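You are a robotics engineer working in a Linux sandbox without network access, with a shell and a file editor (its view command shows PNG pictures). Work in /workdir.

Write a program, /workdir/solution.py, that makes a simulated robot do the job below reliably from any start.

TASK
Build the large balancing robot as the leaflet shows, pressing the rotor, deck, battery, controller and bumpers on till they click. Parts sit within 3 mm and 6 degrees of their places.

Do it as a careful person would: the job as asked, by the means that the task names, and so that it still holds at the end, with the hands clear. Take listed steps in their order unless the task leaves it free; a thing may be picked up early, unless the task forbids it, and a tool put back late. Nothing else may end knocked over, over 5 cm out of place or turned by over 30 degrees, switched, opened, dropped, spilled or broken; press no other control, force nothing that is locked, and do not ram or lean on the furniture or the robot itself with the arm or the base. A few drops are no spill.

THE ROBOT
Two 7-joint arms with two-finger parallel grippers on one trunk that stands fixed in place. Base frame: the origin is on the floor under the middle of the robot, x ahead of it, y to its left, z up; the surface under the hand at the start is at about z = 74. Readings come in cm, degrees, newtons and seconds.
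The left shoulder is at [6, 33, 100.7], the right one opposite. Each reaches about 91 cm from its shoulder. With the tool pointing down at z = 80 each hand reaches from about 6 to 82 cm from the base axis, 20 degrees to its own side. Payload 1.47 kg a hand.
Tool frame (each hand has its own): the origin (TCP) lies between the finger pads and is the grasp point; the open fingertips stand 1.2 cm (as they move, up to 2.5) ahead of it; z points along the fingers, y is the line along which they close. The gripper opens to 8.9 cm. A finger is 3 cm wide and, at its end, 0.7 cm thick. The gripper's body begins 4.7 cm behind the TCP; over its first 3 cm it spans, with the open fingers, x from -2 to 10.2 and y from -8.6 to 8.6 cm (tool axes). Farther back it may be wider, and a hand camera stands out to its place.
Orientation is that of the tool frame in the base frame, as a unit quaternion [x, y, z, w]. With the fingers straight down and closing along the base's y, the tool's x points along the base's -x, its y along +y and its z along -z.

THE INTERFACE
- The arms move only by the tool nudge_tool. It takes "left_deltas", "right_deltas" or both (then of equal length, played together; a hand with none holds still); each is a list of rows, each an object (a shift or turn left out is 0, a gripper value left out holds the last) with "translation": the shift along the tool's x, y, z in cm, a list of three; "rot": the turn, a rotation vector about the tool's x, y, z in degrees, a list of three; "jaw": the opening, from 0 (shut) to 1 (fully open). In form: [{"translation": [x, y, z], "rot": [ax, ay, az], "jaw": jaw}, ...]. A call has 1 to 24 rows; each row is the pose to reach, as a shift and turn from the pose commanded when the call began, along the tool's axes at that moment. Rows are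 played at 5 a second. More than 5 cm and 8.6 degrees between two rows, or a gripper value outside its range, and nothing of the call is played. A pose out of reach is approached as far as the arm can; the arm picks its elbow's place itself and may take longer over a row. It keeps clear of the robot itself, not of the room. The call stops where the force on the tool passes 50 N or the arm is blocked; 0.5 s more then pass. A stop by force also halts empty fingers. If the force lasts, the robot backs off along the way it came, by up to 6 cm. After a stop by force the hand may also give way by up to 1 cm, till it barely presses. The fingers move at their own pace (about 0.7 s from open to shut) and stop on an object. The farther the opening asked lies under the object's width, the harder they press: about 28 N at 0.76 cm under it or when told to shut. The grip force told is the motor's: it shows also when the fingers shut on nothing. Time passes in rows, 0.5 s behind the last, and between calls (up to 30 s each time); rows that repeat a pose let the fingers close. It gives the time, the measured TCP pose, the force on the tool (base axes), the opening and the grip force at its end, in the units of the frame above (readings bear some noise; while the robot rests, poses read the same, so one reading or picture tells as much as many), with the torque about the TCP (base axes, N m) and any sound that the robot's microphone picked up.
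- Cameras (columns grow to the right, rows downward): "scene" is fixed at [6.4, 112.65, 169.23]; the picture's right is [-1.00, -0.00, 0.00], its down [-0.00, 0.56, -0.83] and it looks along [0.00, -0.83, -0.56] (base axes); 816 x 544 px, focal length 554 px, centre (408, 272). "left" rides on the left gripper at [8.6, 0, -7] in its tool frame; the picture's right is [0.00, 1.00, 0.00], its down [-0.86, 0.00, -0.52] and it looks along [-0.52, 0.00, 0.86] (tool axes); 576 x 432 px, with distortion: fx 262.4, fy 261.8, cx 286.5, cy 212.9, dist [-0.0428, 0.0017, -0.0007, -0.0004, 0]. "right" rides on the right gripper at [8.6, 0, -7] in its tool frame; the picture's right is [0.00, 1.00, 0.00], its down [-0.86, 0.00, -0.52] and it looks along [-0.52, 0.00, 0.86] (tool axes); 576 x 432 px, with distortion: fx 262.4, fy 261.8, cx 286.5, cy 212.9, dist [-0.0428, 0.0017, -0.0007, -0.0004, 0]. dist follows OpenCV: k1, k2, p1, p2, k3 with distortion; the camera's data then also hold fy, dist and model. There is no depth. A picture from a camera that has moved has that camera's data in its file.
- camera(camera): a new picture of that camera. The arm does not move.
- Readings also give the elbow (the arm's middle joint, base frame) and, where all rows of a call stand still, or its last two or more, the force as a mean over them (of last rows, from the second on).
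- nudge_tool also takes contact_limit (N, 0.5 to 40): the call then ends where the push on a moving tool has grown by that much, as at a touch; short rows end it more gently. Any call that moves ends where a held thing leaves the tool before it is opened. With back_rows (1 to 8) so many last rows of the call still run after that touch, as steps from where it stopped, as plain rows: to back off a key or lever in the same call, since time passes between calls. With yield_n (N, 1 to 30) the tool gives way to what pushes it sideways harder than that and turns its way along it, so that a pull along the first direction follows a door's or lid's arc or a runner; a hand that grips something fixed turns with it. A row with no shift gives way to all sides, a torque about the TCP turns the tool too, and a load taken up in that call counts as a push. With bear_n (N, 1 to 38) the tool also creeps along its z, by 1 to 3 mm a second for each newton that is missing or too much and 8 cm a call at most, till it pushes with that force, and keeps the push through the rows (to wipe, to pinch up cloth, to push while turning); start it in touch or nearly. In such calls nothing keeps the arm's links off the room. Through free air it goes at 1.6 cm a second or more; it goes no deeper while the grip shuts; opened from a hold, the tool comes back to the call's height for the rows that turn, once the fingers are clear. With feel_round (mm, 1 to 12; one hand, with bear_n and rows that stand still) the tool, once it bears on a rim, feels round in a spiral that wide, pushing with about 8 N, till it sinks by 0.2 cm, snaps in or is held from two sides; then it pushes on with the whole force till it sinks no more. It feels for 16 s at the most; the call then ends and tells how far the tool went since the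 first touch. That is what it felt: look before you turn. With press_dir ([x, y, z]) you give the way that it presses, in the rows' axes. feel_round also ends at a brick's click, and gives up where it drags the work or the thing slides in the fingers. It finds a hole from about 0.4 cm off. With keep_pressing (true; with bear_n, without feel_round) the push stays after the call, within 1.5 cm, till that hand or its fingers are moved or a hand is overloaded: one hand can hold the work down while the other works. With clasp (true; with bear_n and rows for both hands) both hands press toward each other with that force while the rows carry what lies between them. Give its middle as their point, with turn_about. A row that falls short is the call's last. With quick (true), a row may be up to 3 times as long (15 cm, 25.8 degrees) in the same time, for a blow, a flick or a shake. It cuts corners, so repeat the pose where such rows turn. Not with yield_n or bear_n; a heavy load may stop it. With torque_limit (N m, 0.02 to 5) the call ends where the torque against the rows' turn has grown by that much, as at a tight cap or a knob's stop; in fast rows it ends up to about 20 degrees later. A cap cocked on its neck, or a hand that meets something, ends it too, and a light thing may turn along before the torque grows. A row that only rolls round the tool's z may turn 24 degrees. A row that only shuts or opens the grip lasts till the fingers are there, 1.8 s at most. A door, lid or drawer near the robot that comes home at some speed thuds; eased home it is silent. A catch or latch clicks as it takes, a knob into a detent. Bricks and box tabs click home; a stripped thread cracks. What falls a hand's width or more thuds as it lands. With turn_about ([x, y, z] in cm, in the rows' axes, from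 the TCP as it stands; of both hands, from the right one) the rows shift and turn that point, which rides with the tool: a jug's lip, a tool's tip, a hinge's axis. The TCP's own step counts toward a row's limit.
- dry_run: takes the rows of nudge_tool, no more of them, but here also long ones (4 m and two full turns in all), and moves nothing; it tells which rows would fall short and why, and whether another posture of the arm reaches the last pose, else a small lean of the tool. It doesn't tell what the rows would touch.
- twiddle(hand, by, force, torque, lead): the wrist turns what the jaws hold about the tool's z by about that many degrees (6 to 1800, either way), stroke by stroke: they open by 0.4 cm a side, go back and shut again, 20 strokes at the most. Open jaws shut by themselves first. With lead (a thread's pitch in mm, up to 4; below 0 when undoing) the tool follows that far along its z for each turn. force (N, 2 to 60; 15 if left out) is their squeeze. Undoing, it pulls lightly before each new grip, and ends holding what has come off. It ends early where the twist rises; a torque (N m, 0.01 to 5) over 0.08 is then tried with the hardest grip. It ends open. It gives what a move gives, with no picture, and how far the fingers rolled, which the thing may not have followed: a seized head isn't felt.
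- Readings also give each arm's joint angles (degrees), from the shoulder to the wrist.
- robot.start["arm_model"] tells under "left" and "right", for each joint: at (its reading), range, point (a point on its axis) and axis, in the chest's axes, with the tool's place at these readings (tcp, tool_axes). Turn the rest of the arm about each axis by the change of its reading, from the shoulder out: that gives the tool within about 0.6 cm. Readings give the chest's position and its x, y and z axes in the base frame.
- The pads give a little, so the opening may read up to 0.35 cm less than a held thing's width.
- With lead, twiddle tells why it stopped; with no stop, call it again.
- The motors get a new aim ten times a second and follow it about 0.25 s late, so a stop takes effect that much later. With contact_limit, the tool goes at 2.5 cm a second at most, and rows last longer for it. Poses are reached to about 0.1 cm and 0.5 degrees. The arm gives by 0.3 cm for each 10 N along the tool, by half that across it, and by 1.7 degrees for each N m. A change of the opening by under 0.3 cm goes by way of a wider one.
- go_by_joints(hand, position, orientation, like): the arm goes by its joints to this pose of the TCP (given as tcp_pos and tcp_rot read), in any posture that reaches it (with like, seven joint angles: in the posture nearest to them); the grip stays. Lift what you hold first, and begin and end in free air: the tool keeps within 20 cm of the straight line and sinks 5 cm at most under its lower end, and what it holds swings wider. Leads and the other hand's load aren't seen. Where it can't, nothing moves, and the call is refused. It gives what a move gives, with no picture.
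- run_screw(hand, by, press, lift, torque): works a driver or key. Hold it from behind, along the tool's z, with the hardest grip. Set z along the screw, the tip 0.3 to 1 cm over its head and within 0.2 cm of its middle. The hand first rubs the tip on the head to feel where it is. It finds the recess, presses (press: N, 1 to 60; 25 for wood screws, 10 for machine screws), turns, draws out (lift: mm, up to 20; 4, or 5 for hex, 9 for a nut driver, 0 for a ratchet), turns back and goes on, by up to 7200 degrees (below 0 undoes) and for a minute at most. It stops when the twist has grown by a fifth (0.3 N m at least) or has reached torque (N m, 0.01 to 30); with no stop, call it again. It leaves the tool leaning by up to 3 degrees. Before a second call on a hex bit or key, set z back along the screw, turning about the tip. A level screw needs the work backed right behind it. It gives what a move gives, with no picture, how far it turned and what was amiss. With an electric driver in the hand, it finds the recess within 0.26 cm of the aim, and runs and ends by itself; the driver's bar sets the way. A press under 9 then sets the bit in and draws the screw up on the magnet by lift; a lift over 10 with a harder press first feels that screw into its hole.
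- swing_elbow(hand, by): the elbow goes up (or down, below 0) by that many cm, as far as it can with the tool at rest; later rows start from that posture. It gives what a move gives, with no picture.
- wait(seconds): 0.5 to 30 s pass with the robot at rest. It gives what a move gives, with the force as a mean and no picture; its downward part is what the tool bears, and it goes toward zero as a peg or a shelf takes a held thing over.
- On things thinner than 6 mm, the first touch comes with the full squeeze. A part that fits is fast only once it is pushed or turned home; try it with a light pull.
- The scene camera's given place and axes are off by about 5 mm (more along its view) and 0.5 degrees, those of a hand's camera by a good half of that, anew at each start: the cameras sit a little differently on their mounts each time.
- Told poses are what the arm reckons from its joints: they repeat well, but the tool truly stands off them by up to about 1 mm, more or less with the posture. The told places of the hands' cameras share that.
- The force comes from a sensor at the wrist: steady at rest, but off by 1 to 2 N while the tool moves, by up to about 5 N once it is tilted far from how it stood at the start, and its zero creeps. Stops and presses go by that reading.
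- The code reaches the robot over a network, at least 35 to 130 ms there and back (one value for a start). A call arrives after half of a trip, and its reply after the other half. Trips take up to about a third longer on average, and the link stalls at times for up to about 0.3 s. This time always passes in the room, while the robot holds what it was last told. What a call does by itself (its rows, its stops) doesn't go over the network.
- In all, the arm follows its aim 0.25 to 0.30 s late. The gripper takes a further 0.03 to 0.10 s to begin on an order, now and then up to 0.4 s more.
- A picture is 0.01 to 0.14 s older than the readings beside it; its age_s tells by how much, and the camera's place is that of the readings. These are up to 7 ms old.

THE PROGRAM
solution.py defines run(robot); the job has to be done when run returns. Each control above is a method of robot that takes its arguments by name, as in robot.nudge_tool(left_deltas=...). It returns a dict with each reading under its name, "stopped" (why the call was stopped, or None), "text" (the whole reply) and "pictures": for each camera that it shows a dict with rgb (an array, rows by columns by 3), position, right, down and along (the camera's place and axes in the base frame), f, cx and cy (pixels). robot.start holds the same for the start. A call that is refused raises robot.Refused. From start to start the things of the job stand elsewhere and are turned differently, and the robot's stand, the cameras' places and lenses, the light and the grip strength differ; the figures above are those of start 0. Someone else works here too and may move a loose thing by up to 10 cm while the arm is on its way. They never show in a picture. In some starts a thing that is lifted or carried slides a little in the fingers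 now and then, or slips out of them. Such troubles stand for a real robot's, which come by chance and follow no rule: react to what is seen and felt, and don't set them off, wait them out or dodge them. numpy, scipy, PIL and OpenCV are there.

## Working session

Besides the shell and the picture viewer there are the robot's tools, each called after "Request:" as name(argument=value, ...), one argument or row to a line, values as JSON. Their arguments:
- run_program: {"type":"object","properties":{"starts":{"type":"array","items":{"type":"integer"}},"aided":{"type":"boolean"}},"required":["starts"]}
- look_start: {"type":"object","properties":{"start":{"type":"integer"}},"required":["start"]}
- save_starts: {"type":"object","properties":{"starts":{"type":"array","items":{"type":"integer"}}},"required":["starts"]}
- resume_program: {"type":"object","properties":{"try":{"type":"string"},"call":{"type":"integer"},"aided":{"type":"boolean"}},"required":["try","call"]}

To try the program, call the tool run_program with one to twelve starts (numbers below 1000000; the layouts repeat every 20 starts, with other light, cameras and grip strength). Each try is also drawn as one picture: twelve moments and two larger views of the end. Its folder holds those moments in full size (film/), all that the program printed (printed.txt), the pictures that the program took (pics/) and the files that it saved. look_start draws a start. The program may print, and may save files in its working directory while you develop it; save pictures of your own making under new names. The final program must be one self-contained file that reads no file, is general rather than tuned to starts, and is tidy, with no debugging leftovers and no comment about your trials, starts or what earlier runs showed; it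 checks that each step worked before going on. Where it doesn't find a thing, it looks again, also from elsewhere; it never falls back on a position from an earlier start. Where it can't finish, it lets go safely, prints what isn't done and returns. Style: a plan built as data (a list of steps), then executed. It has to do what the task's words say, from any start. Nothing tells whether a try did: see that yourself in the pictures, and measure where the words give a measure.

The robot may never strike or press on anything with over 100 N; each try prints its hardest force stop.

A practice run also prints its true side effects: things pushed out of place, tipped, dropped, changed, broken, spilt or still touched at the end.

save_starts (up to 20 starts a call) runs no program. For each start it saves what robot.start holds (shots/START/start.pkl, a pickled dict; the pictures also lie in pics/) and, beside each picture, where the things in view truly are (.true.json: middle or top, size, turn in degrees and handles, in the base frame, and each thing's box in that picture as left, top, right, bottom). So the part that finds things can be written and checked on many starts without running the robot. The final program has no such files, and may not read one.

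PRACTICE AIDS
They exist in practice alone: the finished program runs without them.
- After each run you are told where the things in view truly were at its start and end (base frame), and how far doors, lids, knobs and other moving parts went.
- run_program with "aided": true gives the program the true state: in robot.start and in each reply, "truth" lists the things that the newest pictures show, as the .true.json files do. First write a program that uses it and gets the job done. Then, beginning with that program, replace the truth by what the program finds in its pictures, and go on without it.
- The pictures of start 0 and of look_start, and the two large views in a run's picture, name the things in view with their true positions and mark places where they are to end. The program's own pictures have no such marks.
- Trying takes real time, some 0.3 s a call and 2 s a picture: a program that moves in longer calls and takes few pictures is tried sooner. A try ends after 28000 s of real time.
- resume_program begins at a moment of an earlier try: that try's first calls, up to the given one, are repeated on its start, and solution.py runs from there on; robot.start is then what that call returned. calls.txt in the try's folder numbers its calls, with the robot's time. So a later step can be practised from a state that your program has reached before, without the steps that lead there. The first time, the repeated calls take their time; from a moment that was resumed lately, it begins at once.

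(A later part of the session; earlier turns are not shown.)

```bash
cd /workdir && cat src/g_bench.py src/h_choose.py
```

```text
# ---------------------------------------------------------------- keeping track of the table

CLEAR_Z = TABLE_Z + 16.5
SURVEY_SPOTS = {'right': (47, -24), 'left': (46, 30)}
LANDMARKS = ['floor', 'top', 'deck', 'rotor']
OTHER_THINGS = ['face rack', 'post rack', 'leaflet', 'battery', 'controller'] + 4 * ['bumper']
SEARCH_TURNS = {'leaflet': 90, 'post rack': 180, 'top': 90, 'battery': 180, 'rotor': 15, 'bumper': 15}
LOOK_ALIKE = {'floor': (0, 90, 180, 270), 'deck': (0, 180), 'controller': (0, 180)}
HAND_ENDS = np.array([[x, y, 2.5] for x in (-1.5, 1.5) for y in (-5, 5)] + [[11.2, 0, -6.1]])
SEEN, PLAINLY_SEEN, WELL_SEEN = 0.3, 0.42, 0.5


class Unfinished(Exception):
    """The job cannot go on."""


def level(things):
    """Stands things that rest on one another back on the table."""
    T = things[0].pose
    move(things, pose(*T[:2, 3], TABLE_Z, yaw_of(T)) @ inv(T))


def best_fit(things, changes, views, others, sigma, reaches):
    """Fits the things after each of these (weight, change of pose), and keeps the best fit."""
    results = []
    for weight, change in changes:
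        trial = [replace(thing, pose=change @ thing.pose) for thing in things]
        share = fit(trial, views, others + trial, sigma, reaches)
        results.append((weight * share, share, trial))
    _, share, trial = max(results, key=lambda result: result[0], default=(0, 0, things))
    return share, [thing.pose for thing in trial]


def turned(thing):
    """The changes of pose after which a thing looks nearly the same, with equal weights."""
    return [(1, thing.pose @ pose(yaw=yaw) @ inv(thing.pose)) for yaw in LOOK_ALIKE.get(thing.kind, (0,))]


def straighten(thing):
    """Names the most upright of a part's like ends its top, and lays it square if it nearly lies so."""
    T = max((thing.pose @ tumble for tumble in tumbles(thing.kind)), key=lambda T: T[2, 2])
    if HANDLING[thing.kind].turns == ROUND:
        T = T @ pose(yaw=np.degrees(np.arctan2(-T[2, 0], T[2, 1])))
    flat = resting(thing.shape, T)
    lies_square = np.abs(apply(flat, thing.shape.corners) - apply(T, thing.shape.corners)).max() < 0.25
    thing.pose = flat if lies_square else T


class Bench:
    """The two arms, and what is known of the things on the table."""

    def __init__(self, robot):
        self.arms = right, left = [Arm(robot, name) for name in SURVEY_SPOTS]
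        right.partner, left.partner = left, right
        self.scene, self.table, self.floor = [], None, None

    def group(self, thing):
        """A thing and what stands on it."""
        return [thing] + [part for part in self.scene if part.base is thing]

    def without(self, *things):
        return [thing for thing in self.scene if thing not in things]

    def holder(self):
        return next((arm for arm in self.arms if arm.load), None)

    def passing_height(self, arm, T):
        """The TCP's height at which the hand and its load clear all that stands on the way to T."""
        ends = np.r_[HAND_ENDS, apply(arm.hold, arm.load.shape.corners)] if arm.load else HAND_ENDS
        ends = np.r_[ends @ arm.pose[:3, :3].T, ends @ T[:3, :3].T]
        hang = -ends[:, 2].min()
        radius = np.linalg.norm(ends[ends[:, 2] < 0, :2], axis=1).max()
        way = arm.way(T)
        points = np.concatenate([[[*way[0], TABLE_Z]]] + [thing.outline() for thing in self.without(arm.load)])
        apart = cdist(points[:, :2], way).min(1)
        return max(CLEAR_Z + hang, points[apart < radius + 3, 2].max() + hang + 1, points[apart < 14, 2].max() - 3)

    def carry(self, arm, T):
        """Takes the tool up, and across to above T, with room for a load to hang lower than it did."""
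        height = self.passing_height(arm, T)
        if arm.load:
            height += next((spare for spare in (3, 2, 1) if arm.reaches(at_height(T, height + spare))), 0)
        if arm.pose[2, 3] < height - 0.5:
            arm.go(at_height(arm.pose, height))
        arm.swing(at_height(T, max(height, T[2, 3])))

    def park(self, arm):
        T = arm.rolled(32, 52 * np.sign(arm.shoulder[1]), 106, 0)
        if np.linalg.norm(T[:2, 3] - arm.pose[:2, 3]) > 1:
            self.carry(arm, T)

    def travel(self, arm, T):
        self.park(arm.partner)
        self.carry(arm, T)

    def look_round(self, arm, xy, z):
        """Four views from above a spot, or from as near to it as the arm gets at its ease."""
        x, y = arm.shoulder[:2] + unit(xy - arm.shoulder[:2]) * np.clip(arm.distance(xy), 30, 56 + (107 - z) / 2)
        self.park(arm.partner)
        views = []
        for roll in np.array([135, 45, -45, -135]) * (1 if arm.roll(arm.pose) > 0 else -1):
            self.carry(arm, arm.rolled(x, y, z, roll))
            if arm.width < FULL_WIDTH - 0.5:
                arm.grip(FULL_WIDTH)
            views.append(arm.look())
        return views

    def look_at(self, xy, z):
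        return self.look_round(min((arm for arm in self.arms if not arm.load), key=lambda arm: arm.distance(xy)), xy, z)

    def overview(self, height):
        return [view for arm in self.arms if not arm.load
                for view in self.look_round(arm, np.array(SURVEY_SPOTS[arm.name], float), height)]

    def find(self, things, survey, least=0.25):
        """Moves the things, as one, to where the survey shows them; False if it shows them nowhere."""
        others = self.without(*things)
        allowed = covered(self.table.corners)
        for other in others:
            if other.pose[2, 3] < TABLE_Z + 0.5:
                allowed &= ~covered(other.outline(), 0.5)
        matches = survey.matches(things, SEARCH_TURNS.get(things[0].kind, 360), allowed, 8)
        changes = matches[1:] + [(score, change @ turn) for score, change in matches[:1]
                                 for _, turn in turned(things[0])]
        share, poses = best_fit(things, changes, survey.views, others, ON_TABLE, (4, 2, 2))
        if share > least:
            for thing, T in zip(things, poses):
                thing.pose = T
        return share > least

    def collect(self, kinds, views):
        """Adds a thing of each kind to the scene, looking again from elsewhere for any not seen."""
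        survey = Survey(views)
        if not self.table:
            table = survey.table()
            for user in self, *self.arms, *views:
                user.table = table
        for kind in kinds:
            things = unpacked(kind)
            if not self.find(things, survey):
                survey = Survey(self.overview(100))
                if not self.find(things, survey):
                    raise Unfinished(f'no {kind} is to be seen')
            self.scene += things

    def survey(self):
        """Finds everything on the table, and measures on the way how the cameras are mounted."""
        views = self.overview(107)
        self.collect(LANDMARKS, views)
        self.floor, landmarks = self.scene[0], self.scene[:]
        for arm in self.arms[::-1]:
            mark = min(landmarks[:2], key=lambda thing: arm.distance(thing.pose[:2, 3]))
            near = self.look_round(arm, mark.pose[:2, 3], 101)
            mount = calibrate(near, landmarks, self.scene, arm.mount)
            for view in views:
                if view.mount is arm.mount:
                    view.mount, view.pose = mount, view.told @ mount
            views, arm.mount = views + near, mount
        self.collect(OTHER_THINGS, views)

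    def refit(self, thing, survey, lost):
        """Brings a thing that stands on the table up to date; False if the survey does not show it."""
        things = [one for one in self.group(thing) if one is thing or one is not lost]
        others = self.without(lost, *things)
        if sum(len(Edges(view, one, others)) for view in survey.views for one in things) < 40:
            return False
        share, poses = best_fit(things, [(1, np.eye(4))], survey.views, others, ON_TABLE, (8, 4, 2, 2))
        if share < WELL_SEEN:
            before = thing.pose
            if self.find(self.group(thing), survey, max(PLAINLY_SEEN, share + 0.2)):
                if np.linalg.norm(thing.pose[:2, 3] - before[:2, 3]) < 15 or thing is lost:
                    return True
                move(self.group(thing), before @ inv(thing.pose))
        if share > SEEN:
            move(self.group(thing), poses[0] @ inv(thing.pose))
        return share > SEEN

    def trace(self, part, views):
        """Looks for a part in any attitude, then again from close by; False if it is not found."""
        others = self.without(part)
        guesses = [T for T in (part.pose, part.origin) if T is not None] + stray_poses(part.shape, views, others)
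        T, share = locate(part, guesses, views, others)
        if share > SEEN:
            near = self.look_at(apply(T, part.shape.middle)[:2], 96)
            T, share = locate(part, [T, *stray_poses(part.shape, near, others)], near, others)
        if share > WELL_SEEN:
            part.pose, part.base = T, None
            straighten(part)
        return share > WELL_SEEN

    def find_again(self, thing):
        """Looks for a thing that is not where it was: first round that place, then everywhere."""
        place = thing.middle()[:2]
        for look in (lambda: self.look_at(place, 104), lambda: self.overview(107), lambda: self.overview(98)):
            survey = Survey(look())
            for other in self.without(thing):
                if other.base is None and other.tilt() < 1 and abs(other.pose[2, 3] - TABLE_Z) < 0.3:
                    self.refit(other, survey, thing)
            if self.trace(thing, survey.views) if thing.kind in PINCHES else self.refit(thing, survey, thing):
                return
        raise Unfinished(f'the {thing.kind} is not to be found again')


# ---------------------------------------------------------------- choosing hand and grip

PICK_OPENING, PINCH_OPENING, RELEASE_OPENING = 1.6, 1.0, 0.8
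MOST_LEAN, MOST_SEATING_LEAN = 62, 30
MEETING = (44, 0, 108)
RODS = np.c_[CORNERS, np.zeros(4)]
PILLARS = [Thing('shoulder', SHAPES['shoulder'], pose(x, y, TABLE_Z)) for x, y, _ in SHOULDERS.values()]


@dataclass(eq=False)
class Grip:
    arm: Arm
    part: Thing
    tool: np.ndarray     # the tool's pose in the part's frame
    width: float
    opening: float = PICK_OPENING

    def hand(self, where):
        """The open hand, with the part at `where`."""
        return self.arm.hand(where @ self.tool, self.width + self.opening)

    def depth(self):
        """How far the part reaches in past the fingertips."""
        return tip_reach(self.width) - apply(inv(self.tool), self.part.shape.corners)[:, 2].min()


@dataclass
class Move:
    """A grip, and where its part is to go: onto the assembly, to the other hand or onto the table."""
    grip: Grip
    goal: np.ndarray       # in the floor plate's frame if there is a step, else in the base frame
    step: Step = None
    taker: Grip = None


def grip_in_use(arm):
    return Grip(arm, arm.load, inv(arm.hold), arm.held_width, RELEASE_OPENING)


def grips(arms, part, leans=(0,)):
    """The grips from above, with which a part is seated if they do not lean."""
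    x, y, z = HANDLING[part.kind].spot
    found = []
    for arm, (yaw, width), lean in itertools.product(arms, HANDLING[part.kind].widths.items(), leans):
        tips = tool_pose(x, y, z + 1.5 * abs(np.sin(np.radians(lean))), yaw, lean)
        found.append(Grip(arm, part, backed(tips, tip_reach(width)), width))
    return found


def pinches(arms, part):
    """Other grips on a part, as it lies, that keep the fingers above the table."""
    found = []
    for (point, axis, width), yaw, pitch in itertools.product(PINCHES[part.kind], (0, 180), range(-60, 61, 15)):
        closing = part.pose[:3, axis]
        tips = tool_pose(0, 0, 0, np.degrees(np.arctan2(-closing[0], closing[1])))
        tips = pose(*apply(part.pose, point)) @ turn_onto(tips[:3, 1], closing) @ tips @ pose(yaw=yaw, pitch=pitch)
        if lean_of(tips) < MOST_LEAN:
            room = (tips[2, 3] - TABLE_Z - np.abs(tips[2, :2]) @ [1.5, width / 2 + 1.1]) / -tips[2, 2]
            for depth in {min(depth, room) for depth in (0.4, 1.2) if room > 0.12}:
                tool = inv(part.pose) @ backed(tips, tip_reach(width) - depth)
                found += [Grip(arm, part, tool, width, PINCH_OPENING) for arm in arms]
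    return [grip for grip in found if gap(grip.hand(part.pose), part) > 0.2]


def awkwardness(grip, where, obstacles):
    """How bad it is to work with this grip on its part at `where`; inf if it cannot be done."""
    arm, tool, part = grip.arm, where @ grip.tool, replace(grip.part, pose=where)
    above = raised(tool, max(2, CLEAR_Z - part.lowest()))
    if lean_of(tool) > MOST_LEAN or not (arm.reaches(tool) and arm.reaches(above)):
        return np.inf
    hand = grip.hand(where)
    room = min(gap(hand, other) for other in obstacles + PILLARS)
    if room < 0.15 or hand.lowest() < TABLE_Z - 0.1:
        return np.inf
    eye = apply(tool, CAMERA_MOUNT[:3, 3])
    sight = apply(where, [0, 0, 0.5]) - eye
    hidden = cast(obstacles, eye, unit(sight)[None])[0][0] < np.linalg.norm(sight) - 2
    across = max(0, np.sign(arm.shoulder[1]) * -arm.heading(tool) - 50) / 5
    return (1 / room + hidden + across + (arm.roll(tool) / 150) ** 4 + max(0, arm.stretch(above) - 55) / 5
            + lean_of(tool) / 6)


def standing(grip, xy, yaw):
    """The part's pose upright on the table, or as little above it as the hand needs."""
    where = pose(*xy, TABLE_Z, yaw)
    return raised(where, np.clip(TABLE_Z - grip.hand(where).lowest(), 0, 1.2))


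class Planner(Bench):
    """Works out the next move from how things stand."""

    def pickups(self, choice, also=()):
        return ranked((awkwardness(grip, grip.part.pose, [*self.without(grip.part), *also]), grip) for grip in choice)

    def held(self):
        """The grip that a hand has already, as a pickup that costs nothing."""
        return [(0, grip_in_use(arm)) for arm in self.arms if arm.load]

    def free_spots(self, part, arms, also=()):
        """A few places on the table with room for a part, in reach of these arms and near the assembly."""
        free = covered(self.table.corners)
        for other in [*self.without(part), *also]:
            free &= ~covered(other.outline(), 3.0 * other.is_tall())
        room = cv2.distanceTransform(np.uint8(free), cv2.DIST_L2, 5) * CELL - np.hypot(*part.shape.corners.T[:2]).max()
        merit = np.minimum(room, 4) - np.linalg.norm(GRID - self.floor.pose[:2, 3], axis=-1) / 20
        usable = np.all([room > 0.5, *(np.abs(arm.distance(GRID) - 45) < 17 for arm in arms)], 0)
        spots = []
        while usable.any() and len(spots) < 6:
            spots.append(GRID[usable][merit[usable].argmax()])
            usable &= np.linalg.norm(GRID - spots[-1], axis=-1) > 4
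        return spots

    def to_seat(self, grip, steps, known):
        """The moves that seat a part with this grip; `known` keeps the costs already worked out."""
        grip = replace(grip, opening=RELEASE_OPENING)
        for step, yaw in itertools.product(steps, range(0, 360, HANDLING[grip.part.kind].turns)):
            seat = step.seat @ pose(yaw=yaw)
            key = grip.arm, grip.width, *(seat @ grip.tool).round(2).flat
            if key not in known:
                known[key] = awkwardness(grip, self.floor.pose @ seat, self.without(grip.part))
            if lean_of(seat @ grip.tool) < MOST_SEATING_LEAN:
                yield known[key], Move(grip, seat, step)

    def to_table(self, grip, seatings, spots):
        """The moves to a spot from which the part can be taken with one of the grips that seat it."""
        others = self.without(grip.part)
        for xy in [] if HANDLING[grip.part.kind].edge_on else spots:
            options = []
            for where in (standing(grip, xy, yaw) for yaw in range(0, 360, 30)):
                if (cost := awkwardness(grip, where, others)) < np.inf:
                    onward = [more + awkwardness(taker, where, others) for more, taker in seatings]
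                    options.append((cost + min(onward), Move(grip, where)))
            if ranked(options):
                return options
        return []

    def to_partner(self, grip, seating_cost):
        """The moves by which the other hand takes the part in the air, with a grip from its top."""
        giver, hand = grip.arm, grip.hand(np.eye(4))
        towards = unit(giver.partner.shoulder - giver.shoulder)
        for tumble, plain in itertools.product(tumbles(grip.part.kind), grips([giver.partner], grip.part)):
            taker = replace(plain, tool=tumble @ plain.tool)
            if (room := gap(hand, taker.hand(np.eye(4)))) < 0.25:
                continue
            onward = min(seating_cost(plain), 15) + 1 / room + (1 - tumble[2, 2])
            upright = turn_onto(grip.tool[:3, 2] - taker.tool[:3, 2], towards)
            for turn in range(0, 360, 15):
                where = pose(pitch=turn) @ upright
                where = pose(*(MEETING - apply(where, grip.part.shape.middle))) @ where
                poses = [(one.arm, backed(where @ one.tool, back)) for one in (grip, taker) for back in (0, 18)]
                if all(arm.reaches(T) and lean_of(T) < 95 for arm, T in poses):
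                    yield onward + sum((arm.roll(T) / 150) ** 4 + lean_of(T) / 90 for arm, T in poses), Move(
                        grip, where, taker=taker)

    def choose_for(self, part, steps):
        """The best move that seats this part, or else brings it nearer to that; None if there is none."""
        known = {}

        def seating_cost(grip):
            return min((cost for cost, _ in self.to_seat(grip, steps, known)), default=np.inf)

        def best(starts, way):
            onward = ((cost, ranked(way(grip))) for cost, grip in starts)
            options = ((cost + moves[0][0], moves[0][1]) for cost, moves in onward if moves)
            return next((move for _, move in ranked(itertools.islice(options, 12))), None)

        held = self.held()
        if move := best(held or self.pickups(grips(self.arms, part)), lambda grip: self.to_seat(grip, steps, known)):
            return move
        seatings = ranked((seating_cost(grip), grip) for grip in grips(self.arms, part))[:4]
        if not seatings:
            return None
        starts = held or self.pickups(grips(self.arms, part, (0, -12, 12, -24, 24)) + pinches(self.arms, part))
        spots = self.free_spots(part, self.arms)
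        ways = [(starts[:30], lambda grip: self.to_table(grip, seatings, spots)),
                (starts, lambda grip: self.to_partner(grip, seating_cost))]
        return next(filter(None, itertools.starmap(best, ways if part.tilt() < 45 else ways[::-1])), None)

    def choose(self, steps, parts):
        """The next move towards one of these steps, with the part that is easiest to pick up."""
        if len(parts) > 1:
            parts.sort(key=lambda part: min([np.inf] + [cost for cost, _ in self.pickups(grips(self.arms, part))]))
        for part in parts:
            if move := self.choose_for(part, steps):
                return move
        raise Unfinished(f'no hand can bring a {steps[0].kind} to its seat')

    def floor_shift(self):
        """The least shift that brings the rods within reach of the racks' arm, and the loose parts in its way."""
        rack = next(thing for thing in self.scene if thing.kind == 'face rack')
        arm = min(self.arms, key=lambda arm: arm.distance(rack.pose[:2, 3]))
        reach = WRIST_ASIDE + np.sqrt(ARM_SPAN ** 2 - (CLEAR_Z + POST_LENGTH + WRIST_BEHIND - arm.shoulder[2]) ** 2)
        rods, plate = apply(self.floor.pose, RODS), apply(self.floor.pose, 1.17 * RODS)
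        if arm.distance(rods[:, :2]).max() < reach:
            return np.zeros(3), []
        others = [(other, other.outline()) for other in self.without(self.floor) if not other.base]
        options = []
        for shift in np.mgrid[-25:25.0, -25:25.0, :1].reshape(3, -1).T:
            if arm.distance((rods + shift)[:, :2]).max() < reach - 2.5 and self.table.distance(plate + shift).max() < 0:
                there, swept = footprint(plate + shift), footprint(np.r_[plate, plate + shift])
                in_way = [other for other, points in others
                          if there.distance(points).min() < (2.5 if other.kind in HANDLING else 0.7)
                          or (other.is_tall() and swept.distance(points).min() < 0.2)]
                if all(other.kind in HANDLING for other in in_way):
                    options.append((np.linalg.norm(shift) + 6 * len(in_way), shift, in_way))
        if not options:
            raise Unfinished('the floor plate cannot be brought within reach')
        return ranked(options)[0][1:]

    def make_room(self):
        """The next move towards a floor plate within reach that will hem no part in; None if there is none."""
        shift, in_way = self.floor_shift()
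        goal = at_height(pose(*shift) @ self.floor.pose, TABLE_Z)
        built = [Thing(step.kind, SHAPES[step.kind], goal @ step.seat) for step in PLAN]
        hemmed_in = [part for part in self.scene if part.kind == PLAN[-1].kind
                     and not self.pickups(grips(self.arms, part), built)]
        parts = in_way or ([self.floor] if shift.any() else hemmed_in)
        for _, grip in self.held() or self.pickups([grip for part in parts for grip in grips(self.arms, part)]):
            part = grip.part
            places = [standing(grip, xy, yaw_of(part.pose)) for xy in self.free_spots(part, [grip.arm], built)]
            for where in [goal] if part is self.floor else places:
                if awkwardness(grip, where, self.without(part)) < np.inf:
                    return Move(grip, where)
        return None

    def watching_poses(self, arm, hover):
        """Poses from which the other hand's camera sees from the side what this arm holds at `hover`."""
        watcher, hand, options = arm.partner, arm.hand(raised(hover, -POST_LENGTH)), []
        for yaw, lean in itertools.product(range(0, 360, 10), (20, 32)):
            T = tool_pose(0, 0, 0, yaw, lean)
            T = pose(*(apply(hover, arm.hold[:3, 3]) - apply(T @ CAMERA_MOUNT, [0, 0, 32]))) @ T
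            facing = abs(np.sin(np.radians(yaw - yaw_of(hover))))
            if facing > 0.6 and watcher.reaches(T):
                if min(gap(watcher.hand(T, FULL_WIDTH), other) for other in [*self.scene, hand]) > 3.5:
                    options.append((watcher.stretch(T) / 20 - facing + (watcher.roll(T) / 150) ** 4, T))
        return [T for _, T in ranked(options)]
```

```bash
cd /workdir && cat src/i_build.py src/z_main.py; cat dev/inject.py; cat mkinj.sh mkdev.sh
```

```text
# ---------------------------------------------------------------- building

TRIES = 12
HOVER, LIFT = 0.5, 3.0
SNUG, LOOSE = (0.04, 0.05, 0.3, 0.1, 0.3, 0.2), (0.4, 0.05, 0.4, 0.05, 4.0, 0.05)
IN_SLOT = (0.005, 0.2, 0.03, 1.0, 0.02, 0.5)
PECKS = [(0, 0), (0, 0), (0.12, 0), (-0.12, 0), (0, 0.1), (0, -0.1), (0.22, 0), (-0.22, 0), (0, 0.2), (0, -0.2)]


def leeway(part, sigma):
    """How far a part may be off; the turn of a round one cannot be seen."""
    return (*sigma[:5], 0.01) if HANDLING[part.kind].turns == ROUND else sigma


def slides(arm):
    """The holds into which a load may have slid along the fingers."""
    return [pose(z=z) @ arm.gripped for z in np.arange(0.5, grip_in_use(arm).depth(), 0.6)]


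def swings(arm):
    """The holds into which a load may have swung between the fingers; of a round one that cannot be seen."""
    pads = (0, 0, tip_reach(arm.held_width) - 1)
    angles = () if HANDLING[arm.load.kind].turns == ROUND else (-32, -20, -9, 0, 9, 20, 32)
    return [about(pads, pose(pitch=angle)) @ arm.gripped for angle in angles]


class Builder(Planner):
    """Carries out the moves, and checks each."""

    def measure_hold(self, arm, views):
        """Measures how the load lies in the fingers; False if the views do not show it."""
        load, tool = arm.load, views[0].tool
        others = self.without(load)

        def fitted(hold, sigma, reaches):
            trial = replace(load, pose=tool @ hold)
            share = fit([trial], views, others + [trial], leeway(load, sigma), reaches, tool)
            return share, share * sum(Edges(view, trial, others).found() for view in views), inv(tool) @ trial.pose

        usual = SNUG if len(views) == 1 else LOOSE
        share, merit, hold = fitted(arm.gripped, usual, (4, 2, 2))
        for starts, sigma, doubtful, gain in (slides, usual, 0.95, 1.1), (swings, LOOSE, 0.6, 1.4):
            for start in starts(arm) if share < doubtful else ():
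                other = fitted(start, sigma, (6, 3, 2))
                if other[0] > max(share, WELL_SEEN) and other[1] > gain * merit:
                    share, merit, hold = other
                    arm.gripped = hold
        if share > SEEN:
            arm.hold, load.pose = hold, arm.pose @ hold
        return share > SEEN

    def close_on(self, grip, where):
        """From just short of a part at `where`, moves in and grips it; gives its pose in the tool frame."""
        arm, part, T = grip.arm, grip.part, where @ grip.tool
        arm.go(backed(T, grip.depth() + 1.5), 1.0, 6)
        if not (arm.go(backed(T, 0.6), 1.0, 5) and arm.go(T, 0.15, 4)) and untwist(inv(arm.pose) @ T)[2] > 0.3:
            arm.go(backed(arm.pose, 2))
            raise Setback(f'the fingers landed on something at the {part.kind}', part)
        arm.grip(0)
        if abs(arm.width - grip.width) > min(0.4, grip.width / 2):
            self.back_off(grip)
            raise Setback(f'the fingers missed the {part.kind}', part)
        kept_by_the_pads = [1, 0, 1, 0, 1, 0]
        return twist(untwist(inv(arm.pose) @ T) * kept_by_the_pads) @ inv(grip.tool)

    def back_off(self, grip):
        grip.arm.load = None
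        grip.arm.grip(grip.width + grip.opening)
        grip.arm.go(backed(grip.arm.aim, grip.depth() + 4), 2.0)

    def measure_part(self, part, view):
        """Measures from close by a part that is about to be picked up, and first the rack that it is in."""
        sigma = leeway(part, (1, 1, 0.03, 0.02, 0.02, 5)) if part.tilt() < 0.5 else (0.4, 0.4, 0.1, 2, 2, 4)
        if rack := part.base:
            share, (T,) = best_fit([rack], turned(rack), [view], self.without(rack), ON_TABLE, (8, 4, 2, 2))
            if share < WELL_SEEN:
                raise Setback(f'the {rack.kind} is not where it was', rack)
            move(self.group(rack), T @ inv(rack.pose))
            sigma = IN_SLOT if HANDLING[part.kind].edge_on else sigma
        trials, others = [replace(part, pose=change @ part.pose) for _, change in turned(part)], self.without(part)
        frame = pose(*part.middle(), yaw_of(part.pose))
        shares = [fit([trial], [view], others + [trial], sigma, (12, 6, 3, 2), frame) for trial in trials]
        if max(shares) < SEEN:
            raise Setback(f'the {part.kind} is not where it was', part)
        part.pose = part.origin = trials[int(np.argmax(shares))].pose

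    def pick(self, grip):
        arm, part, before = grip.arm, grip.part, grip.part.pose
        T = backed(part.pose @ grip.tool, grip.depth() + 3)
        self.travel(arm, T)
        arm.grip(grip.width + grip.opening)
        if not arm.go(T, 2.0, 6):
            raise Setback(f'something is in the way of the {part.kind}', part)
        self.measure_part(part, arm.look())
        change = untwist(inv(before) @ part.pose)
        if np.linalg.norm(change[:3]) > 1 or np.linalg.norm(change[3:]) > 10:
            raise Setback(f'the {part.kind} lies otherwise than was thought')
        arm.take(part, self.close_on(grip, part.pose))
        part.base = None
        arm.to_height(arm.pose[2, 3] + LIFT, 0.6, 15)

    def set_down(self, arm, where):
        """Puts the load down at a free place, by touch. The floor plate is carried there low."""
        part = arm.load
        if part is self.floor:
            arm.go(raised(where @ inv(arm.hold), LIFT), 1.0, 8)
        else:
            self.travel(arm, where @ inv(arm.hold))
        seen = self.measure_hold(arm, [arm.look()])
        T = where @ inv(arm.hold)
        arm.hover(raised(T, 1.0))
        arm.to_height(T[2, 3] - 1.5, 0.1, 4)
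        self.back_off(replace(grip_in_use(arm), opening=PINCH_OPENING))
        if not seen or part.tilt() > 4 or abs(part.pose[2, 3] - TABLE_Z) > 0.4:
            raise Setback(f'the {part.kind} may not stand upright', part)
        level([part])

    def hand_over(self, giver, where, taker):
        """Holds the load up between the arms, where the other hand takes it."""
        part, arm = giver.load, taker.arm
        self.travel(giver, where @ inv(giver.hold))
        self.measure_hold(giver, [giver.look()])
        arm.grip(taker.width + taker.opening)
        arm.swing(backed(part.pose @ taker.tool, 18))
        arm.go(backed(part.pose @ taker.tool, taker.depth() + 3), 2.0, 6)
        seen = replace(part)
        if fit([seen], [arm.look()], self.without(part) + [seen], (0.2, 0.2, 0.2, 1, 1, 1), (8, 4, 2, 2)) < SEEN:
            seen = part
        try:
            hold = self.close_on(taker, seen.pose)
        except Setback as setback:
            arm.go(backed(arm.pose, 12))
            raise Setback(setback, None if giver.load else part) from None
        given = replace(grip_in_use(giver), opening=PINCH_OPENING)
        arm.take(part, max((hold @ tumble for tumble in tumbles(part.kind)), key=lambda T: -T[2, 2]))
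        self.back_off(given)
        giver.go(backed(giver.pose, 8))

    def call_watcher(self, arm, hover):
        """Brings the free hand to where it sees from the side a load that hovers over its seat."""
        watcher = arm.partner
        for T in self.watching_poses(arm, hover)[:4]:
            try:
                watcher.grip(FULL_WIDTH)
                watcher.swing(T)
                return watcher
            except Setback:
                if not arm.load:
                    raise
        return None

    def sight(self, arm, watcher):
        """Measures where the assembly stands; gives the views, the watcher's brought into line with the arm's."""
        assembly, views = self.group(self.floor), [arm.look()]
        level(assembly)
        if fit(assembly, views, self.scene, (0.7, 0.7, 0.1, 0.1, 0.1, 3)) < PLAINLY_SEEN:
            raise Setback('the assembly is not where it was', self.floor)
        if watcher:
            view, seen = watcher.look(), [replace(thing) for thing in assembly]
            fit(seen, [view], self.without(*assembly) + seen, (0.2, 0.2, 0.2, 0.15, 0.15, 0.15), (4, 2, 2))
            view.pose = self.floor.pose @ inv(seen[0].pose) @ view.pose
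            views.append(view)
        return views

    def slide_home(self, arm, home, entry):
        """Lowers a part that lies loosely in its seat; True if it went in and came to rest."""
        if not arm.to_height(home + entry - 0.7, 0.1, 4):
            return False
        arm.ease(min(home + 0.6, arm.pose[2, 3]), 0.5, 6)
        return not arm.to_height(home - 0.6, 0.1, 4) and arm.pose[2, 3] < home + 0.3 * entry

    def press_home(self, arm, home, entry):
        """Presses a part on, harder each time; True if it clicked."""
        clicks = arm.clicks
        arm.to_height(home - 0.5, 0.1, 4)
        if arm.clicks == clicks and arm.pose[2, 3] > home + entry - 0.3:
            arm.play([arm.aim] * 3, bear_n=8, feel_round=3, press_dir=(-arm.pose[2, :3]).tolist())
            arm.aim = arm.pose
        if arm.clicks == clicks and arm.pose[2, 3] > home + entry - 0.15:
            return False
        for force in (12, 18, 26, 36):
            arm.to_height(arm.pose[2, 3] - 2.0, 0.1, force)
            if arm.clicks > clicks:
                return True
        return False

    def insert(self, arm, seat):
        """Takes the load to its seat; where it does not go in, measures anew and tries beside."""
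        part, handling = arm.load, HANDLING[arm.load.kind]
        lift = handling.entry + HOVER
        hover = raised(self.floor.pose @ seat @ inv(arm.hold), lift)
        self.travel(arm, hover)
        watcher = self.call_watcher(arm, hover) if handling.edge_on else None
        push = self.press_home if handling.clicks else self.slide_home
        for peck in [None, *PECKS]:
            views = self.sight(arm, watcher)
            self.measure_hold(arm, views)
            T = self.floor.pose @ seat @ pose(*peck or ()) @ inv(views[0].tool @ arm.hold) @ arm.pose
            if np.linalg.norm(untwist(inv(hover) @ T)[3:]) > 8:
                raise Setback(f'the {part.kind} has turned in the fingers')
            if not arm.hover(raised(T, lift)):
                arm.ease(arm.pose[2, 3] + LIFT, 0.5, 6)
            elif not peck:
                continue
            else:
                arm.settle(raised(T, lift), apply(arm.hold, (0, 0, handling.entry / 3)))
                if push(arm, T[2, 3], handling.entry):
                    return self.release(arm, seat, watcher)
                if not arm.ease(T[2, 3] + lift, 0.5, 6):
                    break
            if part.is_tall() and not watcher:
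                watcher = self.call_watcher(arm, hover)
        raise Unfinished(f'the {part.kind} does not go into its seat')

    def is_seated(self, part, seat):
        turns = itertools.product(range(0, 360, HANDLING[part.kind].turns), tumbles(part.kind))
        offs = (untwist(inv(self.floor.pose @ seat @ pose(yaw=yaw) @ tumble) @ part.pose) for yaw, tumble in turns)
        return any(np.linalg.norm(off[:3]) < 0.3 and np.linalg.norm(off[3:]) < 5 for off in offs)

    def release(self, arm, seat, watcher):
        """Lets the load go in its seat; if it is of those that do not click, looks whether it sits there."""
        part = arm.load
        self.back_off(grip_in_use(arm))
        part.base, part.pose = self.floor, self.floor.pose @ seat
        if not HANDLING[part.kind].clicks:
            views = self.sight(arm, watcher)
            trial = replace(part)
            share = fit([trial], views, self.without(part) + [trial], (0.1, 0.1, 0.3, 0.5, 0.5, 1), (6, 3, 2))
            if share < SEEN or not self.is_seated(trial, seat):
                part.base = None
                raise Setback(f'the {part.kind} does not seem to sit in its seat', part)
        level(self.group(self.floor))

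    def carry_out(self, move):
        arm = move.grip.arm
        if not arm.load:
            self.pick(move.grip)
        if move.taker:
            self.hand_over(arm, move.goal, move.taker)
        elif move.step:
            self.insert(arm, move.goal)
        else:
            self.set_down(arm, move.goal)

    def persist(self, next_move):
        """Makes the moves that `next_move` gives, till it gives none; looks anew after each setback."""
        for _ in range(TRIES):
            if not (move := next_move()):
                return
            try:
                self.carry_out(move)
            except Setback as setback:
                print(f'Setback: {setback}.')
                if setback.thing:
                    self.find_again(setback.thing)
        raise Unfinished('a part could not be fitted in many tries')

    def build(self, steps):
        """Does one of these steps, which are of one kind, and gives it back."""
        parts = [thing for thing in self.scene if thing.kind == steps[0].kind and thing.base is not self.floor]

        def done():
            part = parts[0]
            if part.base is self.floor:
                return min(steps, key=lambda step: np.linalg.norm((self.floor.pose @ step.seat - part.pose)[:3, 3]))
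            if not (self.holder() or HANDLING[part.kind].clicks):
                return next((step for step in steps if self.is_seated(part, step.seat)), None)
            return None

        def next_move():
            if done():
                return None
            move = self.choose(steps, parts)
            parts[:] = [move.grip.part]
            return move

        self.persist(next_move)
        step = done()
        if parts[0].base is not self.floor:
            parts[0].base, parts[0].pose = self.floor, self.floor.pose @ step.seat
        return step

    def let_go(self):
        """Puts down whatever a hand still holds, and takes both hands out of the way."""
        if arm := self.holder():
            grip, part = grip_in_use(arm), arm.load
            places = [part.origin] + [standing(grip, xy, yaw_of(part.pose)) for xy in self.free_spots(part, [arm])]
            with contextlib.suppress(Setback):
                self.set_down(arm, min(places, key=lambda where: awkwardness(grip, where, self.without(part))))
        for arm in self.arms:
            with contextlib.suppress(Setback):
                self.park(arm)


def run(robot):
    builder = Builder(robot)
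    steps = list(PLAN)
    try:
        builder.survey()
        builder.persist(builder.make_room)
        while steps:
            steps.remove(builder.build([step for step in steps if step.kind == steps[0].kind]))
        print('The balancing robot is built.')
    except (Unfinished, Setback, robot.Refused) as trouble:
        print(f'Stopped: {trouble}. Not fitted: {", ".join(step.kind for step in steps)}.')
    builder.let_go()

# ================= dev fault injection
LAYOUTS={0:[43.6,-15.4,100.5],1:[45.5,-8.7,100.8],2:[43.9,-14.6,99.6],3:[40.9,-21.7,108.5],4:[45.0,-10.9,100.9],5:[44.3,-13.6,102.7],6:[46.2,-2.0,107.6],7:[44.9,-11.4,101.7],8:[43.6,-15.5,102.2],9:[43.4,-16.0,99.2],10:[38.4,-7.5,109.1],11:[41.7,-20.0,104.5],12:[43.1,-16.9,105.8],13:[44.3,-23.8,99.4],14:[44.1,-14.0,106.3],15:[49.0,-10.7,102.5],16:[38.4,-7.7,107.4],17:[42.4,-18.7,104.2],18:[46.0,-4.8,102.0],19:[46.3,0.6,99.0]}
ARMED=[None]
def drop(b,arm):
    log('** DROP',arm.load.kind,'from',pp(arm.load.pose))
    k={arm.name+'_deltas':[{'translation':[0,0,0],'jaw':min(1,(arm.width+0.7)/8.88)}]*4}; arm.robot.nudge_tool(**k)
    k={arm.name+'_deltas':[{'translation':[0,0,0],'jaw':0}]*3}; arm.note(arm.robot.nudge_tool(**k),arm.aim)
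_carry=Builder.carry
def carry(self,arm,T):
    if arm.load and ARMED[0]:
        (mode,val),ARMED[0]=ARMED[0],None
        if mode=='lift': arm.go(raised(arm.pose,val))
        else:
            M=T.copy(); M[:2,3]=arm.way(T)[int(29*val)]
            if not arm.reaches(at_height(M,self.passing_height(arm,M))): M[:3,:3]=arm.pose[:3,:3]
            _carry(self,arm,M)
        drop(self,arm)
    _carry(self,arm,T)
Builder.carry=carry
def true_of(kind,point):
    L=[x for n,LL in TRUTH[-8:] for x in LL if KIND.get(x['name'])==kind]
    if L:
        x=min(L,key=lambda x:np.linalg.norm(x['centre']-point)); return 'TRUE %s tilt %s yaw %s off %.2f'%(x['centre'],x['tilt'],x['yaw'],np.linalg.norm(x['centre']-point))
_fa=Builder.find_again
def find_again(self,thing):
    try: _fa(self,thing)
    finally: log('  REFOUND',thing.kind,pp(thing.pose),thing.middle(),'tilt %.0f'%thing.tilt(),true_of(thing.kind,thing.middle()),'real %.0f'%(time.time()-T0)); dump(self); snapshot(self,'found_%04d.pkl'%NCALL[0])
Builder.find_again=find_again
def _run(robot):
    import traceback
    s=min(LAYOUTS,key=lambda s:np.linalg.norm(np.subtract(LAYOUTS[s],robot.start['right_tcp_pos']))); log('layout',s)
    b=Builder(robot); steps=list(PLAN); b.survey(); b.persist(b.make_room)
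    for kind,fault in SCEN[s]:
        ARMED[0]=fault; log('==== STEP',kind,fault)
        try: steps.remove(b.build([q for q in steps if q.kind==kind])); print(kind,fault,'done')
        except Exception as e:
            print(kind,fault,'FAILED',repr(e)); log(traceback.format_exc())
            ARMED[0]=None; b.let_go()
            for t in b.scene:
                if t.kind==kind and t.origin is not None and t.base is None: t.kind='lost '+kind
    b.let_go()
#!/bin/bash
cd /workdir; (cat src/[a-z]_*.py dev/trace.py dev/x4.py dev/inject.py; echo "L,C='lift','carry'"; echo "SCEN=$1") > solution.py; python -c "import ast;ast.parse(open('solution.py').read())"
#!/bin/bash
cd /workdir; cat src/[a-z]_*.py dev/trace.py dev/${1:-x4}.py > solution.py; python -c "import ast;ast.parse(open('solution.py').read())"
```

```bash
cd /workdir && ls runs | tail -12 && ls runs/019_start0 | head -40 && cat dev/trace.py dev/x4.py && grep -n -E "====|DROP|REFOUND|Setback|Unfinished|MOVE|Error" runs/019_start0/trace.txt | cut -c1-220
```

```text
015_start5
015_start8
016_start0
016_start2
016_start6
017_start0
017_start13
017_start3
018_start0
019_start0
019_start2
019_start6
calls.txt
film
film.png
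fits.pkl
found_0066.pkl
found_0087.pkl
found_0159.pkl
found_0187.pkl
holds.pkl
pics
printed.txt
scene.pkl
scene_0048.pkl
scene_0078.pkl
scene_0101.pkl
scene_0114.pkl
scene_0169.pkl
scene_0212.pkl
solution.py
trace.txt
truth.pkl
views.pkl


# ================= dev tracing
import time, pickle
T0=time.time()
np.set_printoptions(precision=2,suppress=True,linewidth=200)
def pp(T):
    e=Rotation.from_matrix(T[:3,:3]).as_euler('ZYX',degrees=True)
    return '(%.2f %.2f %.2f | %.2f %.2f %.2f)'%(*T[:3,3],*e)
LOGF=open('trace.txt','w')
def log(*a):
    print(*a,file=LOGF,flush=True)
def extra(reply):
    return ['CONTACT '+l[11:17] if 'as much as was asked' in l else l[:200] for l in reply['text'].split('\n') if l and not l.startswith(('left_','right_','chest','time_s','left joints','right joints'))]
VIEWS=[]; NCALL=[0]; TRUTH=[]; LAST=[None]
KIND={'cube floor plate':'floor','slotted post':'post','plain face':'plain face','blue drive face':'drive face','cube top plate':'top','brass rotor':'rotor','orange deck':'deck','black battery':'battery','green controller':'controller','round bumper':'bumper'}
class Spy:
    def __init__(s,rb): s.rb=rb; s.start=rb.start; s.Refused=rb.Refused
    def __getattr__(s,k): return getattr(s.rb,k)
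    def call(s,name,k):
        try: r=getattr(s.rb,name)(**k)
        except s.rb.Refused as e:
            NCALL[0]+=1; log('  #%d REFUSED'%NCALL[0],name,str(k)[:200],e); raise
        NCALL[0]+=1; LAST[0]=r
        if r.get('truth'): TRUTH.append((NCALL[0],r['truth']))
        return r
    def camera(s,**k):
        r=s.call('camera',k); x=[l for l in r['text'].split('\n') if 'heard' in l]; log('  #%d %s look'%(NCALL[0],k['camera'][0]),*x); return r
    def go_by_joints(s,**k):
        r=s.call('go_by_joints',k); h=k['hand']
        log('  #%d %s t=%.0f joints ->'%(NCALL[0],h[0],r['time_s']),r[h+'_tcp_pos'],np.round(r[h+'_joint angles']).astype(int),'Fz',r[h+'_ft_force'][2],'w',r[h+'_width'],*extra(r)); return r
    def nudge_tool(s,**k):
        r=s.call('nudge_tool',k); h='left' if 'left_deltas' in k else 'right'; rows=k.pop(h+'_deltas')
        log('  #%d %s t=%.0f n=%d %s%s%s ->'%(NCALL[0],h[0],r['time_s'],len(rows),np.array(rows[-1]['translation']),' jaw %.1f'%(rows[-1]['jaw']*8.88) if 'jaw' in rows[-1] else '',' '+str(k).replace('contact_limit','lim') if k else ''),r[h+'_tcp_pos'],'F',r[h+'_ft_force'],'w',r[h+'_width'],*extra(r)); return r
_look=Arm.look
def look(self):
    v=_look(self); v.n=NCALL[0]
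    VIEWS.append((NCALL[0],self.name,self.pose.copy(),self.width,self.mount.copy()))
    return v
Arm.look=look
FITS=[]; HOLDS=[]; QUIET=[False]
_fit=fit
def fit(things,views,scene,sigma,reaches=(8,4,2,2),frame=None):
    before=things[0].pose.copy()
    s=_fit(things,views,scene,sigma,reaches,frame)
    if len(views)<=2 or QUIET[0]:
        if not QUIET[0]: log('     fit %s x%d v%d share %.2f %s moved %s'%(things[0].kind,len(things),len(views),s,pp(things[0].pose),untwist(inv(before)@things[0].pose)))
        FITS.append(([v.n for v in views],[(t.kind,t.pose.copy()) for t in things],[(t.kind,t.pose.copy()) for t in scene if t not in things and t.kind!='hand'],s))
    return s
_best=best_fit
def best_fit(things,changes,views,*a):
    s,P=_best(things,changes,views,*a)
    if len(views)>2: log('  found',things[0].kind,'share %.2f'%s,pp(P[0]),'scores',np.array([c[0] for c in changes]))
    return s,P
def dump(b):
    pickle.dump(VIEWS,open('views.pkl','wb')); pickle.dump(FITS,open('fits.pkl','wb')); pickle.dump(TRUTH,open('truth.pkl','wb')); pickle.dump(HOLDS,open('holds.pkl','wb'))
def snapshot(b,name):
    pickle.dump(dict(scene=[(t.kind,t.pose,b.scene.index(t.base) if t.base else None) for t in b.scene],table=b.table.corners,mounts=[a.mount for a in b.arms]),open(name,'wb'))

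_co=Builder.carry_out
def carry_out(self,m):
    g=m.grip
    log('== MOVE',g.part.kind,g.arm.name,'from',pp(g.part.pose),'grip',pp(g.tool),'w',g.width,'seat' if m.step else 'pass' if m.taker else 'spot',pp(m.goal),'real %.0f'%(time.time()-T0))
    try: _co(self,m)
    except Exception as e:
        log('!! ',type(e).__name__,e); raise
    finally:
        dump(self); snapshot(self,'scene_%04d.pkl'%NCALL[0])
Builder.carry_out=carry_out
_mh=Builder.measure_hold
def measure_hold(self,arm,views):
    QUIET[0]=True; g0=arm.gripped; t0=time.time(); n0=len(FITS)
    HOLDS.append(dict(views=[(v.n,v.pose.copy()) for v in views],kind=arm.load.kind,gripped=g0,hold=arm.hold,width=arm.held_width,scene=[(t.kind,t.pose.copy()) for t in self.without(arm.load)],partner=(arm.partner.pose.copy(),arm.partner.width),own=(arm.pose.copy(),arm.width)))
    r=_mh(self,arm,views); QUIET[0]=False
    sh=[f[3] for f in FITS[n0:]]; del FITS[n0+1:]
    FITS[n0]=(FITS[n0][0],[(arm.load.kind,views[0].tool@arm.hold)],FITS[n0][2],sh[0])
    log('     hold',r,'%.1fs'%(time.time()-t0),'shares',np.array([sh[0],max(sh)]),'SLID' if arm.gripped is not g0 else '','vs gripped',untwist(arm.hold@inv(g0)),'foot',arm.hold[:3,3]-g0[:3,3])
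    return r
Builder.measure_hold=measure_hold
_loc=locate
def locate(thing,guesses,views,others):
    QUIET[0]=True; n0=len(FITS); T,s=_loc(thing,guesses,views,others); QUIET[0]=False; del FITS[n0:]
    FITS.append(([v.n for v in views],[(thing.kind,T)],[(t.kind,t.pose.copy()) for t in others],s))
    log('  LOCATE',thing.kind,'share %.2f'%s,pp(T),'middle',apply(T,thing.shape.middle),'views',[v.n for v in views]); return T,s
_run=run
_init=Builder.__init__
B=[None]
def init(self,robot): _init(self,robot); B[0]=self
Builder.__init__=init
_sv=Builder.survey
def survey(self):
    _sv(self)
    for a in self.arms: log('mount',a.name,untwist(a.mount))
    snapshot(self,'scene.pkl'); log('real %.0f'%(time.time()-T0))
Builder.survey=survey
def run(robot):
    try: _run(Spy(robot))
    finally:
        dump(B[0]); log('END real %.0f'%(time.time()-T0), 'floor',pp(B[0].floor.pose) if B[0].floor else None)
53:==== STEP post ('lift', 5)
54:== MOVE post left from (56.86 18.25 75.39 | -90.20 0.02 0.03) grip (0.00 0.00 10.30 | 90.00 0.00 180.00) w 1.6 seat (6.50 -6.50 1.58 | -90.00 0.00 0.00) real 190
68:** DROP post from (56.81 18.31 83.33 | -89.77 0.23 0.03)
71:!!  Setback the post left the fingers
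100:  REFOUND post (56.82 18.33 75.22 | -176.23 0.00 -0.04) [56.82 18.32 81.27] tilt 0 TRUE [56.8, 18.3, 81.4] tilt 0 yaw -90.0 off 0.13 real 329
101:== MOVE post left from (56.82 18.33 75.22 | -176.23 0.00 -0.04) grip (-0.00 0.00 10.30 | 180.00 0.00 180.00) w 1.6 seat (6.50 -6.50 1.58 | 180.00 0.00 0.00) real 329
116:!!  Setback the assembly is not where it was
138:  REFOUND floor (44.97 6.23 74.01 | -95.92 0.00 0.01) [44.97  6.23 81.51] tilt 0 TRUE [44.9, 6.2, 81.5] tilt 0 yaw -96.0 off 0.08 real 412
139:== MOVE post left from (32.01 51.99 95.68 | -144.11 -0.17 0.15) grip (-0.01 0.00 10.29 | 180.00 0.11 180.00) w 1.59 seat (6.50 -6.50 1.58 | 180.00 0.00 0.00) real 413
160:==== STEP post ('carry', 0.4)
161:== MOVE post left from (47.74 18.26 75.37 | -90.27 0.03 0.04) grip (0.00 0.00 10.30 | 90.00 0.00 180.00) w 1.6 seat (6.50 6.50 1.58 | -90.00 0.00 0.00) real 480
175:** DROP post from (49.64 11.47 93.49 | 175.06 -0.06 0.22)
178:!!  Setback the post left the fingers
251:  REFOUND post (51.36 24.75 76.29 | 175.40 52.32 -87.62) [50.68 18.74 76.44] tilt 89 TRUE [50.4, 18.7, 76.3] tilt 91 yaw 173.0 off 0.32 real 702
252:== MOVE post left from (51.36 24.75 76.29 | 175.40 52.32 -87.62) grip (-2.04 0.00 0.72 | 180.00 -76.84 0.00) w 1.6 pass (42.51 4.74 104.55 | -116.62 45.97 -34.88) real 704
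264:!!  Setback the fingers missed the post
292:  REFOUND post (51.19 24.75 75.97 | 173.16 1.16 -88.44) [50.47 18.75 76.14] tilt 88 TRUE [50.5, 18.7, 76.3] tilt 91 yaw 173.0 off 0.17 real 803
306:    raise Unfinished(f'no hand can bring a {steps[0].kind} to its seat')
307:<run_path>.Unfinished: no hand can bring a post to its seat
310:==== STEP post ('lift', 1)
311:== MOVE post left from (52.25 18.30 75.38 | -90.06 0.02 0.04) grip (0.00 -0.00 10.30 | -0.00 0.00 180.00) w 1.6 seat (6.50 6.50 1.58 | 0.00 0.00 0.00) real 821
324:** DROP post from (52.17 18.25 79.34 | -90.32 0.03 0.08)
```

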